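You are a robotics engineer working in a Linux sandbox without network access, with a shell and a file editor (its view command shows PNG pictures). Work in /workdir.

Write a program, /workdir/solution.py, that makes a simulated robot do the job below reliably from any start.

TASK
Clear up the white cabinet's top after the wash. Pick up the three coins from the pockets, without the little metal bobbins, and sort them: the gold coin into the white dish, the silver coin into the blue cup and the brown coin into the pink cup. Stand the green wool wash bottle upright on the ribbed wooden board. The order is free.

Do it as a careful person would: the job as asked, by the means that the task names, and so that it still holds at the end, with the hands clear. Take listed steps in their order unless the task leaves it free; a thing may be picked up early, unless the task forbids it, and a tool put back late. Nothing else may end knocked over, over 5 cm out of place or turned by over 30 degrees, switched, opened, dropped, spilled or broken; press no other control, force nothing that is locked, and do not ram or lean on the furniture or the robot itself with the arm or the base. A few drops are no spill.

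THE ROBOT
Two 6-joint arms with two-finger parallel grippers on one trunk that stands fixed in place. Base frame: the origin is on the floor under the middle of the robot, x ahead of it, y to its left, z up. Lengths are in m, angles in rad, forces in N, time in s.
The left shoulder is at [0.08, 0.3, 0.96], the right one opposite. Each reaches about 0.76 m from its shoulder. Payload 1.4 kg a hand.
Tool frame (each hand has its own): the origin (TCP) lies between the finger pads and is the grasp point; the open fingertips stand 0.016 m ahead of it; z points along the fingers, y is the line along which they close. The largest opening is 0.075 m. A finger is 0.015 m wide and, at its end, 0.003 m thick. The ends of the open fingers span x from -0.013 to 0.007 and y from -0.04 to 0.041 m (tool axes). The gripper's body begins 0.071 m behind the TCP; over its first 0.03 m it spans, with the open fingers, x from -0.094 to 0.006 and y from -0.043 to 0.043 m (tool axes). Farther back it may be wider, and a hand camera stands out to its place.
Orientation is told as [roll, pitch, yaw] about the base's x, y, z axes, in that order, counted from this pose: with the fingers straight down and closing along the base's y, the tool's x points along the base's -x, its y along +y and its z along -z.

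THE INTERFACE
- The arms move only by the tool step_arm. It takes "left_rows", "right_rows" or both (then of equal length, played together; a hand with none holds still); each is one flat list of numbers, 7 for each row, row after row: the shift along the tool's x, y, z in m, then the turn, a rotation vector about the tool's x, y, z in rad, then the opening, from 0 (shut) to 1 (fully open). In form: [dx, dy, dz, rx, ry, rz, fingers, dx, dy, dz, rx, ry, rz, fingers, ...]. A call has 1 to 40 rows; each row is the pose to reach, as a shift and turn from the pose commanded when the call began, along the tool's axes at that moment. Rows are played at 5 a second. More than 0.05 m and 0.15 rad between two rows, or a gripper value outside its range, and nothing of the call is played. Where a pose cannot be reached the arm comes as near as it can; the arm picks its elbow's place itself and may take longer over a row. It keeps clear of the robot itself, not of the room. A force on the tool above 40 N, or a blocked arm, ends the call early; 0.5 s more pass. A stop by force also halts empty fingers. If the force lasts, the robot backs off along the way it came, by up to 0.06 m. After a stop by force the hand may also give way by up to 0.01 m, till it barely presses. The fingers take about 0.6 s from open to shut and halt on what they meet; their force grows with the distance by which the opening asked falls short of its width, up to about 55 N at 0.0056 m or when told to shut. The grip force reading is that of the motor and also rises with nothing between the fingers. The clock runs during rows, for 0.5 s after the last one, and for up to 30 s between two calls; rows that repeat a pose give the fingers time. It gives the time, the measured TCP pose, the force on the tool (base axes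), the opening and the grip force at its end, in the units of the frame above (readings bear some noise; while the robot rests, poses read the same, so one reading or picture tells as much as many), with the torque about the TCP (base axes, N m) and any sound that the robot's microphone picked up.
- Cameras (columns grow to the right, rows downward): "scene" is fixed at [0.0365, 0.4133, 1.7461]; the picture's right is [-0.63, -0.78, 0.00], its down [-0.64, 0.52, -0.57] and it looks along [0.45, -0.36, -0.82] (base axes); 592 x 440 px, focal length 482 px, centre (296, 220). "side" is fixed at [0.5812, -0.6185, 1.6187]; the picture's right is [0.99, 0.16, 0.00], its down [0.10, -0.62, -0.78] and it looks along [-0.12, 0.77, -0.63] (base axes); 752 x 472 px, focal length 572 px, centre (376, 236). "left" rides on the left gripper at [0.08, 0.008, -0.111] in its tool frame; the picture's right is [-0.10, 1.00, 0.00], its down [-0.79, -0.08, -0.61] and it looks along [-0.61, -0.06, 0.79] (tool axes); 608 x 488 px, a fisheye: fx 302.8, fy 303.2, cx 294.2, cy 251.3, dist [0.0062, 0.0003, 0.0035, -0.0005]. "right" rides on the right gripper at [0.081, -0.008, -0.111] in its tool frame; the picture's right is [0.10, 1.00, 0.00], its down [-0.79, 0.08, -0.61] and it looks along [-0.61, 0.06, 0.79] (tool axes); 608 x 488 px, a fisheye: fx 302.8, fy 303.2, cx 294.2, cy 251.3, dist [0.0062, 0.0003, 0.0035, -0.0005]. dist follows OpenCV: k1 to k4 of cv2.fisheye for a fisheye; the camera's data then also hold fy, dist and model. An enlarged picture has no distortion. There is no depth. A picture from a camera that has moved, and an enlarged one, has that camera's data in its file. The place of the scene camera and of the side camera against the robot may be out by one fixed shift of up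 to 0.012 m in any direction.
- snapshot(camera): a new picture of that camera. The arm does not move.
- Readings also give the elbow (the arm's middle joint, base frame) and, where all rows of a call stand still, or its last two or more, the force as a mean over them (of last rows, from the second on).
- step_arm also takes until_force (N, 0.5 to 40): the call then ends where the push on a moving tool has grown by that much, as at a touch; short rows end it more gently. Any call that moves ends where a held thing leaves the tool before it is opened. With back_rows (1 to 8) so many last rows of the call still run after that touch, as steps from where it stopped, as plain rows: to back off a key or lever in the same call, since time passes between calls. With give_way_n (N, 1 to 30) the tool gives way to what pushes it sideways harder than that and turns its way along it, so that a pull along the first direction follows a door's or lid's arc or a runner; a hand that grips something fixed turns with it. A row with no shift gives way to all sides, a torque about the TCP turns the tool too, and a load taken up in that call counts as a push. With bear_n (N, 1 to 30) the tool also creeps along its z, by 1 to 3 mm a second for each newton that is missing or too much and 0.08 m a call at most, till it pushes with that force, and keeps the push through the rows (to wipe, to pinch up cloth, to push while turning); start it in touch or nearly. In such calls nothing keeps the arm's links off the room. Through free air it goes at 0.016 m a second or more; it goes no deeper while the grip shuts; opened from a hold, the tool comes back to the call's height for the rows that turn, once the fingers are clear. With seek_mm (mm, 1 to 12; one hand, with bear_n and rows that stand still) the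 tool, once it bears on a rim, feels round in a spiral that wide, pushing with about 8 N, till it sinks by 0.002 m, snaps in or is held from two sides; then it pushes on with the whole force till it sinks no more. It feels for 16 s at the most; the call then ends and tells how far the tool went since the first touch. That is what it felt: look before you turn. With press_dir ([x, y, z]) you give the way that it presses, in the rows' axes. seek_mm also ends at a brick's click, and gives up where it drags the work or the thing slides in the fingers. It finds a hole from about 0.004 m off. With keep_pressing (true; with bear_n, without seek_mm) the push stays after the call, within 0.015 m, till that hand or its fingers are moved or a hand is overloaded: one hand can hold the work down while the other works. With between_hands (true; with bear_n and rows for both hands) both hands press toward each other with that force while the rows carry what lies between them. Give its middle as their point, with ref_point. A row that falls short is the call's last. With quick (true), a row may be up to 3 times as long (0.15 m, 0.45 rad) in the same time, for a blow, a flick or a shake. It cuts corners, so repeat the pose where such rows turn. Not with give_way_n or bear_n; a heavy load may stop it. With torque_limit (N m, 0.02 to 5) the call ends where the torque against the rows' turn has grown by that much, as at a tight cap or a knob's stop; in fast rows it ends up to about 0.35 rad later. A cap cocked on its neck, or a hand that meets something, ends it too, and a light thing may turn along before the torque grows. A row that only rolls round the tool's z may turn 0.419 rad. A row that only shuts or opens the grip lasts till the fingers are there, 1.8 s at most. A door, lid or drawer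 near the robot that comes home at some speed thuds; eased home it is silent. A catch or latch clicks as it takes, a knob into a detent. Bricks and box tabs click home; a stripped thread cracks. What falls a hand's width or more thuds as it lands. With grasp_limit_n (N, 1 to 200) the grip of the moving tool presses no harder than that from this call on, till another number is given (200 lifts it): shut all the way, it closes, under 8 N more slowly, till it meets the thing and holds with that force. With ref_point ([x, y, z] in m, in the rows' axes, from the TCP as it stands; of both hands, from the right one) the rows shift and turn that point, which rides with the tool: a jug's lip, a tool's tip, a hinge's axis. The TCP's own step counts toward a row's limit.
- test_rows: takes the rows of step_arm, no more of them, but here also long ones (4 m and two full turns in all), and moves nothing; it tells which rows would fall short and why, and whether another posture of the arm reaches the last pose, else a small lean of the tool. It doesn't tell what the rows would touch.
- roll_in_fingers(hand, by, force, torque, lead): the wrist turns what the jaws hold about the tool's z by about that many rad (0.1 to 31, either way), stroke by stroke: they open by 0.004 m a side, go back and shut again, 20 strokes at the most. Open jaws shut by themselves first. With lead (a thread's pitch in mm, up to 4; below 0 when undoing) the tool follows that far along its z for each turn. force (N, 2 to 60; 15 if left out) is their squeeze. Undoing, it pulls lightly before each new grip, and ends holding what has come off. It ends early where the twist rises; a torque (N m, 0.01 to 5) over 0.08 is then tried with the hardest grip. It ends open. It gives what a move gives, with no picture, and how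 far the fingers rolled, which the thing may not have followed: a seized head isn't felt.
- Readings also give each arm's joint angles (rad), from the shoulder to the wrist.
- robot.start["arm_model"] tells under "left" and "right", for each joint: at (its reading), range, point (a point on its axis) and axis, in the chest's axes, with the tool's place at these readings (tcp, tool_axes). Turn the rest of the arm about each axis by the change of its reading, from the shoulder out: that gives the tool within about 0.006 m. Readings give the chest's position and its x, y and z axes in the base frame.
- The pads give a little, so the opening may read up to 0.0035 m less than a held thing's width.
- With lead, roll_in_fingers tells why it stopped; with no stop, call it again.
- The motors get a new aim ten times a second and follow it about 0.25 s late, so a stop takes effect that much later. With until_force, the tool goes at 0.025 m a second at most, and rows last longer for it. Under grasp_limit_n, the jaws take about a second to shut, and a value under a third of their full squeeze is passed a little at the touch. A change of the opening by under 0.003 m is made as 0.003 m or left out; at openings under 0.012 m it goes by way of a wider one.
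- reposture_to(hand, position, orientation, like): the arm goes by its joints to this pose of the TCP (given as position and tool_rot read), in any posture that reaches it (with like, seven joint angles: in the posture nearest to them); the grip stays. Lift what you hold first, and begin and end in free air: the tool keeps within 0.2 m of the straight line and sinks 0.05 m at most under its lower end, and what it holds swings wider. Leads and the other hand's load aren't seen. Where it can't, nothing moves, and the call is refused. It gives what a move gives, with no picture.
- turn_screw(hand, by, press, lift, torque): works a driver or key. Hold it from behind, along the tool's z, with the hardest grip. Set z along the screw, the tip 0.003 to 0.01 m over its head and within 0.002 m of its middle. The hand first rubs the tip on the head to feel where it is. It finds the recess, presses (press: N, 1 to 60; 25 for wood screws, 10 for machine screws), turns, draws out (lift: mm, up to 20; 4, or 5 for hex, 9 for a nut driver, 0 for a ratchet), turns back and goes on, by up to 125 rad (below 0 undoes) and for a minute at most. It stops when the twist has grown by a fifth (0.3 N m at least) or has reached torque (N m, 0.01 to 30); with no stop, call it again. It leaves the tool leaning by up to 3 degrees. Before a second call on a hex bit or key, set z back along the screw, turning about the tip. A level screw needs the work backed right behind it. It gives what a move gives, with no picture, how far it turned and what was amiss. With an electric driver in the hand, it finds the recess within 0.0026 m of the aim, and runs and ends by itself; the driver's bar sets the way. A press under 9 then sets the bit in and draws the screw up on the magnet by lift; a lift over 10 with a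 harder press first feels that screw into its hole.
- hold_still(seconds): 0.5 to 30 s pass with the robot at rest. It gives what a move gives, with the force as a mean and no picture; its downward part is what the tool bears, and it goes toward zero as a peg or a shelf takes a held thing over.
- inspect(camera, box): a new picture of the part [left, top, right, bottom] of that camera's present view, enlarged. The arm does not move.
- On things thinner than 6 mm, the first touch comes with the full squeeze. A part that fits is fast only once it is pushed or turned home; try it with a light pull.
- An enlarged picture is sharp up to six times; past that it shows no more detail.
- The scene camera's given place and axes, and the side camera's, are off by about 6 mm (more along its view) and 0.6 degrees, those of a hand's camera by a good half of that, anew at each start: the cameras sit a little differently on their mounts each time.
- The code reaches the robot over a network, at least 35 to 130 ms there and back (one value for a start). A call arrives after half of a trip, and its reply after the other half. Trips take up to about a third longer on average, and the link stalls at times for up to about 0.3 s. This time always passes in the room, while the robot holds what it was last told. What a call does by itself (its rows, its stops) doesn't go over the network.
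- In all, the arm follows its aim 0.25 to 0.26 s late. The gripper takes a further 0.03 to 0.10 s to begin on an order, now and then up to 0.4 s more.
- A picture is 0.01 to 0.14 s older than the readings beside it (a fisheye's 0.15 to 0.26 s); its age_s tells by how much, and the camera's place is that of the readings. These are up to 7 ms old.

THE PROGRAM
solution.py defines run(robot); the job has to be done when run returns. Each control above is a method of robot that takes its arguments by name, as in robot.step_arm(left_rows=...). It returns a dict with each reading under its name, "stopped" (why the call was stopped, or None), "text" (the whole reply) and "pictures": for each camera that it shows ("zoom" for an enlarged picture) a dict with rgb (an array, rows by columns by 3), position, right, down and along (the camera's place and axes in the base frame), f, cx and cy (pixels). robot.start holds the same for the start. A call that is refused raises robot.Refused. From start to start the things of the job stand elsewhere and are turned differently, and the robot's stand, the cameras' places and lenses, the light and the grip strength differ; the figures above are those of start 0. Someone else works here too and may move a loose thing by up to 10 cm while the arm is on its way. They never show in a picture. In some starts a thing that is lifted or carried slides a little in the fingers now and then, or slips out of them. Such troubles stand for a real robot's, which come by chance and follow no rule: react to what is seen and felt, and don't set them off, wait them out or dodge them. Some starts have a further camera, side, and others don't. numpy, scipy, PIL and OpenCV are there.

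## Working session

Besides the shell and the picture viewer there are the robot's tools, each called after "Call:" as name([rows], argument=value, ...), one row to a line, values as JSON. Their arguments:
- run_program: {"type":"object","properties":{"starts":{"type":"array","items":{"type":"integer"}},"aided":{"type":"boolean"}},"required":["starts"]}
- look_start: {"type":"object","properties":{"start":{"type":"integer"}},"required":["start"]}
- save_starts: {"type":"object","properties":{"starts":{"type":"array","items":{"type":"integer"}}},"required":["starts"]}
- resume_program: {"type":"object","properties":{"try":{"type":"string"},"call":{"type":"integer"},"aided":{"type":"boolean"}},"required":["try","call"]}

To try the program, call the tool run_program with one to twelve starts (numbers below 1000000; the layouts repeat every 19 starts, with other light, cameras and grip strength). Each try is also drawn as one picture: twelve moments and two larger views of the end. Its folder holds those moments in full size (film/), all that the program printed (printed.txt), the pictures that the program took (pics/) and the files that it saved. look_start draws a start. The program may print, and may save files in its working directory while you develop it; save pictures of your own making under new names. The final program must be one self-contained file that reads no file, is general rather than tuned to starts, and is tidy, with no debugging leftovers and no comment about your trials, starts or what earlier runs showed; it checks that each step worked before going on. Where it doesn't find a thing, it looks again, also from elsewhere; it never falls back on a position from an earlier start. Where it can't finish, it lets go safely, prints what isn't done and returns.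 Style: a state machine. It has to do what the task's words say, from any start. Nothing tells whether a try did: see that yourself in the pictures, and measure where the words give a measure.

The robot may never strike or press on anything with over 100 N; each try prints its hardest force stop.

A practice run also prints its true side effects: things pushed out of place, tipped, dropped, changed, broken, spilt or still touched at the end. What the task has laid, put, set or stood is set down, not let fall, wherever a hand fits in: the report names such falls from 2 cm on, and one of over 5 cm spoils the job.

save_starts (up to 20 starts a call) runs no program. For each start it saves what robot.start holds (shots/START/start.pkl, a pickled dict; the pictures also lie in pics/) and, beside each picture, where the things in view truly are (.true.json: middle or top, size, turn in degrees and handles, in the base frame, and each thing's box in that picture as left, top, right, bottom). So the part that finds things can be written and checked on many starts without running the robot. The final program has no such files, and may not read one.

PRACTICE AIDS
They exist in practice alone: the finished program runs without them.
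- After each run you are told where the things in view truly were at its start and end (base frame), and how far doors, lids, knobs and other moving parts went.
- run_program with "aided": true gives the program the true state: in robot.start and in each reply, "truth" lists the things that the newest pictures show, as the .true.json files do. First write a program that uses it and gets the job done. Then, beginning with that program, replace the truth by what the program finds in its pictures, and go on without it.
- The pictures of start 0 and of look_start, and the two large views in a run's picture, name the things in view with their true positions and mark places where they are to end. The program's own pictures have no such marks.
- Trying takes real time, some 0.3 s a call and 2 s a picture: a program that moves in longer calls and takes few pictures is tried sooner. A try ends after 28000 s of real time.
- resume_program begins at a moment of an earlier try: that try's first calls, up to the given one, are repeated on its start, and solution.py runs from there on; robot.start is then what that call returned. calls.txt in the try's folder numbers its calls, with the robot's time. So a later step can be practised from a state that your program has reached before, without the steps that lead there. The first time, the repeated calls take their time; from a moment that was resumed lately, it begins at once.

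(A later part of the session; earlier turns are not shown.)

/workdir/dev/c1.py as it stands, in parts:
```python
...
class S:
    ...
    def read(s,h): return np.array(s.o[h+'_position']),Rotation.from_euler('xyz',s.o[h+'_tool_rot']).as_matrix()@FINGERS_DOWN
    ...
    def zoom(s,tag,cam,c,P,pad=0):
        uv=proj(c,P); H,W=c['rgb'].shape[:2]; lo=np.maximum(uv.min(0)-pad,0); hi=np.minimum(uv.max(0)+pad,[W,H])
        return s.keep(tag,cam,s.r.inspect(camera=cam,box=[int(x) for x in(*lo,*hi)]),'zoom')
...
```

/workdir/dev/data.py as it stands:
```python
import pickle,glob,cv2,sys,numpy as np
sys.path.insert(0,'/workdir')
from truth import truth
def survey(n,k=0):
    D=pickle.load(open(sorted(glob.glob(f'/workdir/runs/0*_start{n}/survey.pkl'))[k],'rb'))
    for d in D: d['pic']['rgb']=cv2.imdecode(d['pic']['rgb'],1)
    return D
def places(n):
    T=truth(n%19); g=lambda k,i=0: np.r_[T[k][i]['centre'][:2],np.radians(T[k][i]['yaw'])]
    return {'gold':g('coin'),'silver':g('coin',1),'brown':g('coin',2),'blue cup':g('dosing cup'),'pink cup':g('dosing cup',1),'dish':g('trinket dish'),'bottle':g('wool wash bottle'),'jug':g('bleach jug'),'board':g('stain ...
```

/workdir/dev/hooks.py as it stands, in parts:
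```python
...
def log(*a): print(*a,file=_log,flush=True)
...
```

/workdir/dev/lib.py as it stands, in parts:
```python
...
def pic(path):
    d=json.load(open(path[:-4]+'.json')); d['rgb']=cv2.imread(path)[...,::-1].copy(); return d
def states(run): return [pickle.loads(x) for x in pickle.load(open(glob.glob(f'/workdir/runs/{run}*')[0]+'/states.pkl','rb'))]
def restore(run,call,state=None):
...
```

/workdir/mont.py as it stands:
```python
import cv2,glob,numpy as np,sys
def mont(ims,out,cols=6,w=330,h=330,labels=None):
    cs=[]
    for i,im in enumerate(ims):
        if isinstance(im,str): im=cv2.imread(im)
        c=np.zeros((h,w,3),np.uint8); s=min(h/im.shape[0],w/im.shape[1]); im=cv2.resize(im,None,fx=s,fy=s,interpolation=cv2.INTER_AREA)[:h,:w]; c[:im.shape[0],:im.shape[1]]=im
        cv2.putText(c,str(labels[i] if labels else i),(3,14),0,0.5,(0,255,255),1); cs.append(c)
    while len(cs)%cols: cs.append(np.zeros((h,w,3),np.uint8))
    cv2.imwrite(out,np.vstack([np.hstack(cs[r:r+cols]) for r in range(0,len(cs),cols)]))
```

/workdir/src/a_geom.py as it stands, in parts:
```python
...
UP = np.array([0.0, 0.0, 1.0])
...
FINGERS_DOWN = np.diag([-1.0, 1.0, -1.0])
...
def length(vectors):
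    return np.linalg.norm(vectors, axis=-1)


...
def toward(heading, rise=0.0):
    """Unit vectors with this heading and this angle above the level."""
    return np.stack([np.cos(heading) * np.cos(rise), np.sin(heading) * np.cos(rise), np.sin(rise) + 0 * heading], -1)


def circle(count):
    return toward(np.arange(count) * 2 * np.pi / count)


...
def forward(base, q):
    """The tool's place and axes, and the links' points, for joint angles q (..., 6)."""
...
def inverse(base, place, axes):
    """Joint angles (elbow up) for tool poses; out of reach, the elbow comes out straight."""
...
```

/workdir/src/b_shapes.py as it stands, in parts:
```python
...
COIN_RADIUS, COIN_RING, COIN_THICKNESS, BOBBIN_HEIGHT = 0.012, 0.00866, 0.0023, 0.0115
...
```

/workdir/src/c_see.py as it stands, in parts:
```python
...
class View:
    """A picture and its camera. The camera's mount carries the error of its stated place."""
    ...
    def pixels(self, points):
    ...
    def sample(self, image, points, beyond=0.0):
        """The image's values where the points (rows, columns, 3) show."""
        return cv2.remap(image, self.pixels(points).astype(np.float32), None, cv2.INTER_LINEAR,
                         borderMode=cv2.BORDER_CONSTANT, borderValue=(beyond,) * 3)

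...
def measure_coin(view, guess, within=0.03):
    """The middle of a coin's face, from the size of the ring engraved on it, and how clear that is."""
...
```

```bash
cd /workdir && cat > /tmp/d2.py <<'EOF'
exec(open('/workdir/dev/lib.py').read())
rows=[]
for run in ['025_start57','025_start58','025_start61','025_start63']:
    for ai,name in enumerate(('left','right')):
        last=None
        for S in states(run):
            a=S['arms'][ai]; r=a['reply']
            ax=Rotation.from_euler("xyz", r[name+"_tool_rot"]).as_matrix() @ FINGERS_DOWN
            q=inverse(a['base'],np.array(r[name+'_position']),ax); aim=inverse(a['base'],*a['aim'])
            if last is not None and abs(aim-last).max()<1e-6: continue
            last=aim
            if abs(a['drag']).min()==0 or S['state'] in('release_bottle','carry_bottle'): continue
            rise=(forward(a['base'],q+1e-4*np.eye(6))[0]-forward(a['base'],q)[0])[:,2]/1e-4
            rows.append(np.r_[aim-q,a['drag'],q,rise])
R=np.array(rows); print(len(R))
for j in range(6):
    for X,n in ((np.c_[np.ones(len(R)),R[:,6+j]],'c'),(np.c_[np.ones(len(R)),R[:,6+j],R[:,6+j]*abs(R[:,18+j]),abs(R[:,18+j])],'lever')):
        c=np.linalg.lstsq(X,R[:,j],rcond=None)[0]; res=R[:,j]-X@c
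        print(j,n,(c*1e3).round(1),'%.1f'%(res.std()*1e3), 'lever range',abs(R[:,18+j]).min().round(2),abs(R[:,18+j]).max().round(2))
EOF
python3 /tmp/d2.py; grep -A12 GRIP_COIN runs/025_start63/log.txt | cut -c1-200 | head -70
```

```text
158
0 c [-0.1  3.1] 2.4 lever range 0.0 0.0
0 lever [-1.00e-01  3.10e+00  4.63e+11  5.54e+11] 2.4 lever range 0.0 0.0
1 c [ 2.1 12.6] 6.3 lever range 0.19 0.73
1 lever [ 3.8  1.5 24.9 -8.6] 3.7 lever range 0.19 0.73
2 c [-2.4  8.3] 5.7 lever range 0.27 0.49
2 lever [-2.7  1.  19.7  0.3] 5.5 lever range 0.27 0.49
3 c [-0.4  7.9] 4.6 lever range 0.02 0.24
3 lever [-0.1  6.8  7.4 -0.3] 4.6 lever range 0.02 0.24
4 c [0.4 3.6] 3.3 lever range 0.0 0.03
4 lever [   0.7    3.   217.4 -149.9] 3.2 lever range 0.0 0.03
5 c [-0.2  3.5] 2.9 lever range 0.0 0.03
5 lever [-0.3  3.5 41.8 68.1] 2.9 lever range 0.0 0.03
GRIP_COIN call 20 t 26 cpu 8 right gold
   coin 0.43 [ 0.537 -0.25   0.885] d [0 3 0] tool [-4  1 25] err [1 0 2] hsv [40.86  0.58  0.63]
   coin 0.45 [ 0.537 -0.25   0.884] d [0 0 0] tool [-4  1  8] err [1 0 1] hsv [43.12  0.55  0.73]
   fingers 0.000: gap 0.0450 -> 0.0234 at [ 0.53  -0.251  0.89   0.104  0.002  0.351] ([0.536, -0.25, 0.883], 0) -> ([0.536, -0.25, 0.883], 0)
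CARRY_COIN call 28 t 40 cpu 11 right gold
   plan 1.5 right [ 0.638 -0.294  0.899 -0.148 -0.     0.627] q [ 0.03  0.83  1.05  0.61 -0.1   0.14]
RELEASE_COIN call 33 t 44 cpu 13 right gold
   fingers 0.000: gap 0.0234 -> 0.0234 at [ 0.64  -0.294  0.9   -0.144 -0.001  0.626] ([0.647, -0.292, 0.894], 16) -> ([0.647, -0.292, 0.894], 16)
   fingers 0.031: gap 0.0234 -> 0.0315 at [ 0.643 -0.294  0.901 -0.144  0.001  0.636] ([0.647, -0.292, 0.894], 16) -> ([0.647, -0.292, 0.879], 0)
SURVEY call 41 t 55 cpu 15 right gold
   specks 0.79(0.520,-0.094) 0.75(0.522,-0.174) 0.71(0.540,-0.250) 0.25(0.364,-0.348) stands False
CHOOSE call 46 t 60 cpu 16 right gold
REACH_COIN call 46 t 60 cpu 16 right 
--
GRIP_COIN call 52 t 67 cpu 20 right brown
   coin 0.28 [ 0.497 -0.103  0.892] d [-19 -14   5] tool [15 -2 10] err [-19 -13   9] hsv [221.57   0.47   0.49]
   !! Trouble('the coin is no longer where it was')
RECOVER call 55 t 72 cpu 21 right brown
   fingers 0.066: gap 0.0456 -> 0.0654 at [ 0.504 -0.097  0.907  0.62   0.001  0.41 ] ([0.516, -0.09, 0.883], 0) -> ([0.516, -0.09, 0.883], 0)
SURVEY call 58 t 78 cpu 21 right brown
   specks 0.79(0.522,-0.094) 0.74(0.524,-0.174) 0.70(0.542,-0.252) 0.27(0.806,0.142) stands False
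CHOOSE call 63 t 82 cpu 22 right brown
REACH_COIN call 63 t 82 cpu 22 right 
   plan 0.1 right [ 0.518 -0.097  0.89   0.59   0.     0.399] q [ 0.42  0.7   1.23  0.78  0.07 -0.16]
   coin 0.43 [ 0.517 -0.089  0.887] d [-5  5  3] tool [-3  6 53] err [1 1 4] hsv [4.46 0.35 0.42]
REACH_COIN call 69 t 88 cpu 25 right brown
   plan 0.1 right [ 0.513 -0.092  0.893  0.614  0.     0.406] q [ 0.43  0.68  1.26  0.77  0.08 -0.17]
GRIP_COIN call 69 t 88 cpu 26 right brown
   coin 0.28 [ 0.498 -0.103  0.892] d [-19 -14   5] tool [14 -1  9] err [-18 -13   9] hsv [223.57   0.47   0.5 ]
   !! Trouble('the coin is no longer where it was')
RECOVER call 72 t 94 cpu 28 right brown
   fingers 0.065: gap 0.0447 -> 0.0648 at [ 0.505 -0.097  0.906  0.615  0.     0.394] ([0.516, -0.09, 0.883], 0) -> ([0.516, -0.09, 0.883], 0)
SURVEY call 75 t 101 cpu 28 right brown
   specks 0.79(0.520,-0.096) 0.74(0.524,-0.174) 0.70(0.540,-0.252) 0.27(0.806,0.140) 0.25(0.370,-0.348) stands False
CHOOSE call 80 t 105 cpu 29 right brown
REACH_COIN call 80 t 105 cpu 29 right 
   plan 0.1 right [ 0.516 -0.099  0.89   0.578  0.     0.387] q [ 0.42  0.7   1.23  0.79  0.07 -0.15]
   coin 0.44 [ 0.517 -0.089  0.886] d [-3  7  3] tool [-6  6 55] err [1 1 3] hsv [8.74 0.36 0.44]
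REACH_COIN call 86 t 111 cpu 32 right brown
   plan 0.1 right [ 0.513 -0.092  0.893  0.613  0.     0.411] q [ 0.43  0.68  1.27  0.76  0.08 -0.17]
GRIP_COIN call 86 t 111 cpu 33 right brown
   coin 0.27 [ 0.499 -0.102  0.891] d [-18 -14   4] tool [13  0 13] err [-17 -12   8] hsv [223.35   0.47   0.52]
   !! Trouble('the coin is no longer where it was')
RECOVER call 89 t 116 cpu 34 right brown
   fingers 0.064: gap 0.0441 -> 0.0642 at [ 0.504 -0.099  0.908  0.617 -0.     0.398] ([0.516, -0.09, 0.883], 0) -> ([0.516, -0.09, 0.883], 0)
SURVEY call 92 t 122 cpu 34 right brown
   specks 0.80(0.522,-0.096) 0.74(0.524,-0.174) 0.70(0.540,-0.252) 0.26(0.368,-0.348) 0.26(0.804,0.140) stands False
CHOOSE call 97 t 126 cpu 35 right brown
REACH_COIN call 97 t 126 cpu 35 right 
   plan 0.1 right [ 0.518 -0.099  0.89   0.609  0.     0.394] q [ 0.41  0.71  1.23  0.79  0.08 -0.18]
   coin 0.45 [ 0.517 -0.089  0.887] d [-5  7  3] tool [-3  7 54] err [1 1 4] hsv [6.94 0.39 0.46]
REACH_COIN call 103 t 132 cpu 38 right brown
   plan 0.1 right [ 0.512 -0.092  0.893  0.612  0.     0.402] q [ 0.43  0.69  1.25  0.77  0.08 -0.17]
GRIP_COIN call 103 t 132 cpu 38 right brown
   coin 0.28 [ 0.498 -0.103  0.892] d [-19 -14   5] tool [14 -2 11] err [-18 -13   9] hsv [230.46   0.4    0.5 ]
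   !! Trouble('the coin is no longer where it was')
RECOVER call 106 t 138 cpu 39 right brown
   fingers 0.065: gap 0.0450 -> 0.0651 at [ 0.504 -0.097  0.908  0.614 -0.001  0.393] ([0.516, -0.09, 0.883], 0) -> ([0.516, -0.09, 0.883], 0)
SURVEY call 109 t 143 cpu 39 right brown
   specks 0.81(0.522,-0.096) 0.73(0.524,-0.174) 0.70(0.540,-0.252) 0.26(0.366,-0.348) stands False
CHOOSE call 114 t 147 cpu 41 right brown
REACH_COIN call 114 t 147 cpu 41 right 
   plan 0.1 right [ 0.518 -0.099  0.89   0.609  0.     0.394] q [ 0.41  0.71  1.23  0.79  0.08 -0.18]
   coin 0.44 [ 0.517 -0.089  0.887] d [-5  7  3] tool [-4  7 54] err [1 1 4] hsv [8.67 0.4  0.47]
REACH_COIN call 120 t 154 cpu 44 right brown
   plan 0.1 right [ 0.513 -0.092  0.893  0.605  0.     0.405] q [ 0.43  0.69  1.25  0.77  0.07 -0.16]
GRIP_COIN call 120 t 154 cpu 44 right brown
   coin 0.29 [ 0.498 -0.103  0.892] d [-19 -14   5] tool [14 -1 11] err [-18 -13   9] hsv [226.11   0.43   0.5 ]
   !! Trouble('the coin is no longer where it was')
RECOVER call 123 t 159 cpu 46 right brown
```

```bash
cd /workdir && ls runs/025_start63/pics | grep zoom | head -8; python3 - <<'EOF'
import cv2,glob,numpy as np
fs=sorted(glob.glob('/workdir/runs/025_start63/pics/*zoom.png'))[:6]
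ims=[cv2.resize(cv2.imread(f),(560,560)) for f in fs]
cv2.imwrite('/tmp/o.png',np.vstack([np.hstack(ims[:3]),np.hstack(ims[3:])]))
EOF
```

```text
023_zoom.json
023_zoom.png
027_zoom.json
027_zoom.png
030_zoom.json
030_zoom.png
060_zoom.json
060_zoom.png
```

View /tmp/o.png

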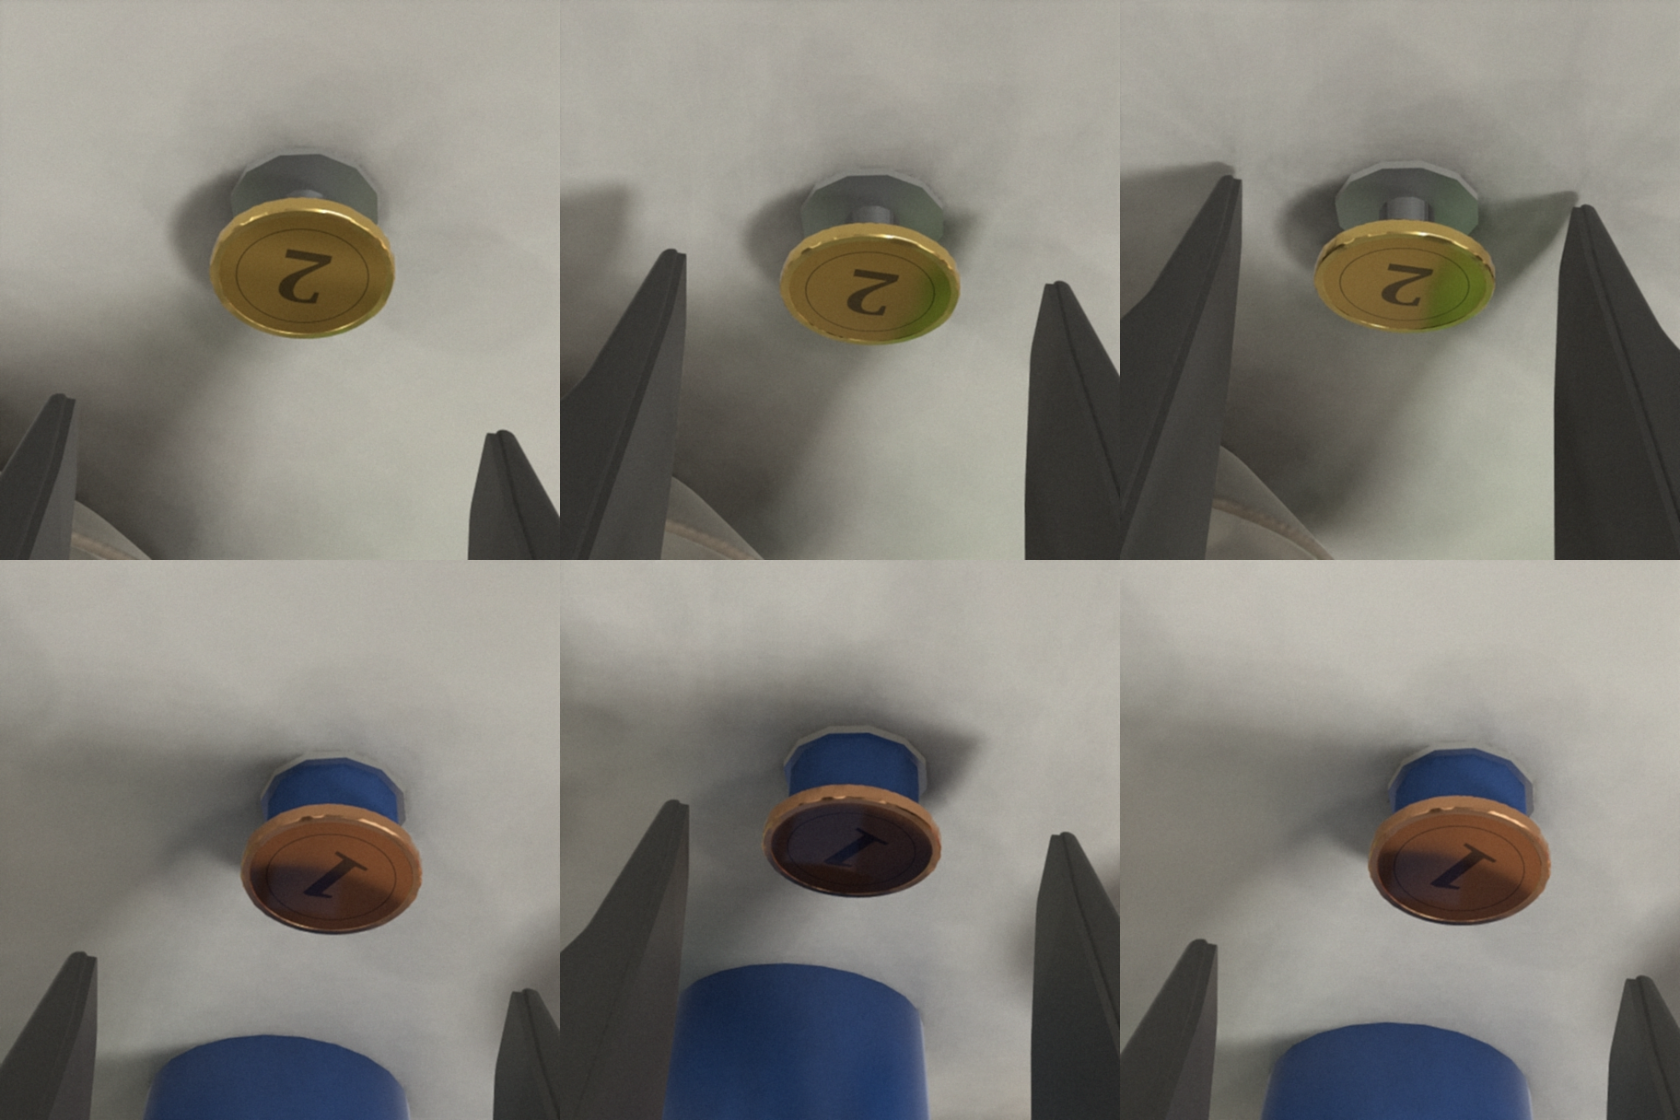

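```bash
cd /workdir && cat > /tmp/e.py <<'EOF'
exec(open('/workdir/dev/lib.py').read())
import re
def rim_colour(view, centre):
    near=(view.place-centre); h=np.arctan2(near[1],near[0])
    pts=centre+toward(h+np.linspace(-0.9,0.9,25))*COIN_RADIUS-UP*np.array([0.0007,0.0011,0.0015])[:,None,None]
    s=view.sample(view.rgb,pts)
    return cv2.cvtColor(np.median(s,(0,1),keepdims=True),cv2.COLOR_RGB2HSV)[0,0],pts
ims=[]
for run in sys.argv[1:]:
    d=glob.glob(f'/workdir/runs/{run}*')[0]; S=states(run)[2]; J=restore(run,S['call'],S['state'])
    zs=sorted(glob.glob(d+'/pics/*zoom.png')); L=[l for l in open(d+'/log.txt') if l.startswith('   coin')]
    arms=[];cur=None
    for l in open(d+'/log.txt'):
        if l.startswith('   plan'): cur=l.split()[2]
        if l.startswith('   coin'): arms.append(cur)
    seen=0
    for z,l,a in zip(zs,L,arms):
        nums=re.findall(r'\[([^\]]*)\]',l); c=np.array(nums[0].split(),float); g=c-np.array(nums[1].split(),float)/1000
        v=View(pic(z),J.mounts[a])
        if float(l.split()[1])<0.3: c,s=measure_coin(v,g,0.006); print('  narrow',s,(c-g)*1000)
        else: c,s=measure_coin(v,c,0.004)
        hsv,pts=rim_colour(v,c); print(run,z[-12:-9],'%.2f'%s,'face',nums[-1],'rim',hsv, 'elev %.2f'%np.arcsin((v.place-c)[2]/length(v.place-c)))
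        im=v.picture['rgb'][...,::-1].copy()
        for p in v.pixels(pts).reshape(-1,2)[::4]: cv2.circle(im,tuple(p.round().astype(int)),1,(0,0,255),-1)
        p=v.pixels(c).astype(int); r=im.shape[0]//4; cr=im[max(p[1]-r,0):p[1]+r,max(p[0]-r,0):p[0]+r]
        if cr.size: ims.append(cv2.resize(cr,(200,200)))
ims+= [ims[0]*0]*(-len(ims)%9)
cv2.imwrite('/tmp/o.png',np.vstack([np.hstack(ims[i:i+9]) for i in range(0,len(ims),9)]))
EOF
python3 /tmp/e.py 025_start57 025_start58 025_start61 025_start63
```

```text
025_start57 023 0.51 face 39.53  0.56  0.68 rim [41.67  0.48  0.89] elev 0.75
025_start57 027 0.50 face 38.99  0.53  0.73 rim [41.84  0.48  0.9 ] elev 0.66
025_start57 030 0.45 face 39.36  0.52  0.76 rim [42.08  0.48  0.95] elev 0.60
025_start57 061 0.38 face 20.41  0.81  0.62 rim [24.64  0.45  0.84] elev 0.80
025_start57 065 0.35 face 21.6   0.77  0.49 rim [24.68  0.45  0.89] elev 0.72
025_start57 068 0.40 face 21.24  0.58  0.62 rim [24.75  0.45  0.93] elev 0.64
025_start57 072 0.40 face 21.12  0.74  0.5  rim [25.05  0.45  0.91] elev 0.67
025_start57 101 0.55 face 208.31   0.03   0.85 rim [116.98   0.01   0.96] elev 0.73
025_start57 104 0.52 face 208.83   0.03   0.89 rim [79.11  0.01  1.  ] elev 0.66
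025_start57 108 0.51 face 208.97   0.03   0.91 rim [112.85   0.01   1.05] elev 0.60
025_start58 023 0.52 face 39.11  0.59  0.58 rim [41.75  0.48  0.93] elev 0.82
025_start58 026 0.53 face 39.13  0.55  0.66 rim [41.78  0.48  0.95] elev 0.73
025_start58 030 0.52 face 40.06  0.53  0.67 rim [41.36  0.48  1.  ] elev 0.66
025_start58 059 0.39 face 13.42  0.41  0.63 rim [26.69  0.47  0.81] elev 0.43
025_start58 066 0.42 face 14.66  0.65  0.61 rim [25.25  0.45  0.78] elev 0.48
025_start58 070 0.42 face 7.05 0.61 0.85 rim [25.93  0.45  1.  ] elev 0.46
025_start58 073 0.35 face 2.43 0.56 0.95 rim [25.78  0.45  1.09] elev 0.40
025_start58 103 0.54 face 22.59  0.02  0.49 rim [59.44  0.04  0.88] elev 0.79
025_start58 106 0.51 face 222.92   0.13   0.5  rim [59.21  0.03  0.88] elev 0.67
025_start58 110 0.46 face 221.94   0.55   0.45 rim [56.85  0.03  0.94] elev 0.60
025_start58 113 0.49 face 218.15   0.48   0.44 rim [51.78  0.03  0.96] elev 0.63
025_start58 116 0.47 face 222.1    0.54   0.46 rim [46.69  0.03  0.96] elev 0.61
025_start61 023 0.37 face 21.21  0.54  0.74 rim [25.37  0.48  0.88] elev 0.55
025_start61 027 0.34 face 20.06  0.48  0.78 rim [25.56  0.47  0.91] elev 0.49
  narrow 0.2893117 [0.65 2.03 0.37]
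025_start61 030 0.29 face 19.58  0.42  0.82 rim [25.24  0.47  0.95] elev 0.42
  narrow 0.26771313 [0.27 0.09 0.51]
025_start61 034 0.27 face 19.09  0.4   0.85 rim [25.75  0.48  0.98] elev 0.40
025_start61 064 0.45 face 39.67  0.56  0.67 rim [42.98  0.48  0.92] elev 0.62
025_start61 068 0.44 face 38.32  0.53  0.68 rim [42.48  0.48  0.95] elev 0.55
025_start61 071 0.40 face 37.35  0.56  0.61 rim [42.98  0.49  0.99] elev 0.49
025_start61 102 0.50 face 58.92  0.02  0.73 rim [37.8   0.03  0.84] elev 0.59
025_start61 105 0.47 face 44.35  0.03  0.71 rim [53.15  0.03  0.88] elev 0.53
025_start61 109 0.41 face 45.15  0.04  0.7  rim [54.78  0.03  0.92] elev 0.45
025_start63 023 0.46 face 39.86  0.6   0.6  rim [41.45  0.48  0.93] elev 0.76
025_start63 027 0.46 face 40.86  0.58  0.63 rim [41.83  0.48  0.96] elev 0.66
025_start63 030 0.45 face 43.12  0.55  0.73 rim [42.5   0.49  1.01] elev 0.59
025_start63 060 0.42 face 10.43  0.4   0.45 rim [25.58  0.47  0.9 ] elev 0.70
  narrow 0.2284103 [ 0.69  0.7  -0.65]
025_start63 064 0.23 face 221.57   0.47   0.49 rim [25.37  0.48  0.89] elev 0.59
025_start63 080 0.40 face 4.46 0.35 0.42 rim [25.39  0.47  0.91] elev 0.69
  narrow 0.24770874 [-0.14  0.72 -0.89]
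025_start63 084 0.25 face 223.57   0.47   0.5  rim [24.21  0.48  0.9 ] elev 0.60
025_start63 100 0.45 face 8.74 0.36 0.44 rim [25.6   0.47  0.9 ] elev 0.70
  narrow 0.24538013 [-0.11 -0.15 -0.52]
025_start63 103 0.25 face 223.35   0.47   0.52 rim [25.5   0.48  0.89] elev 0.60
025_start63 119 0.44 face 6.94 0.39 0.46 rim [25.9   0.47  0.91] elev 0.69
  narrow 0.23484439 [-0.27  0.43 -0.67]
025_start63 122 0.23 face 230.46   0.4    0.5  rim [25.88  0.48  0.89] elev 0.61
025_start63 137 0.44 face 8.67 0.4  0.47 rim [25.55  0.47  0.91] elev 0.69
  narrow 0.24647695 [ 0.14  0.58 -0.91]
025_start63 140 0.25 face 226.11   0.43   0.5  rim [25.83  0.48  0.89] elev 0.61
025_start63 155 0.43 face 17.11  0.46  0.51 rim [25.52  0.47  0.91] elev 0.70
025_start63 161 0.54 face 43.31  0.03  0.64 rim [57.27  0.02  0.88] elev 0.75
025_start63 164 0.53 face 39.13  0.04  0.67 rim [49.44  0.03  0.9 ] elev 0.67
025_start63 167 0.49 face 50.6   0.03  0.73 rim [48.06  0.02  0.95] elev 0.60
025_start63 277 0.39 face 4.01 0.34 0.42 rim [25.46  0.47  0.9 ] elev 0.69
  narrow 0.09570285 [-19.34  -5.95   8.34]
025_start63 283 0.10 face 74.77  0.02  0.58 rim [231.89   0.     0.94] elev 0.78
  narrow 0.116666764 [-22.27  -5.39  17.66]
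025_start63 294 0.12 face 109.48   0.01   1.07 rim [177.36   0.05   0.53] elev 0.76
025_start63 309 0.43 face 2.67 0.34 0.41 rim [25.69  0.48  0.9 ] elev 0.69
  narrow 0.09114157 [-13.03  -5.23  10.33]
025_start63 315 0.09 face 66.37  0.02  0.57 rim [219.18   0.04   0.53] elev 0.75
  narrow 0.10591245 [-23.16  -5.69  18.23]
025_start63 326 0.11 face 124.52   0.01   1.08 rim [187.18   0.04   0.54] elev 0.77
```

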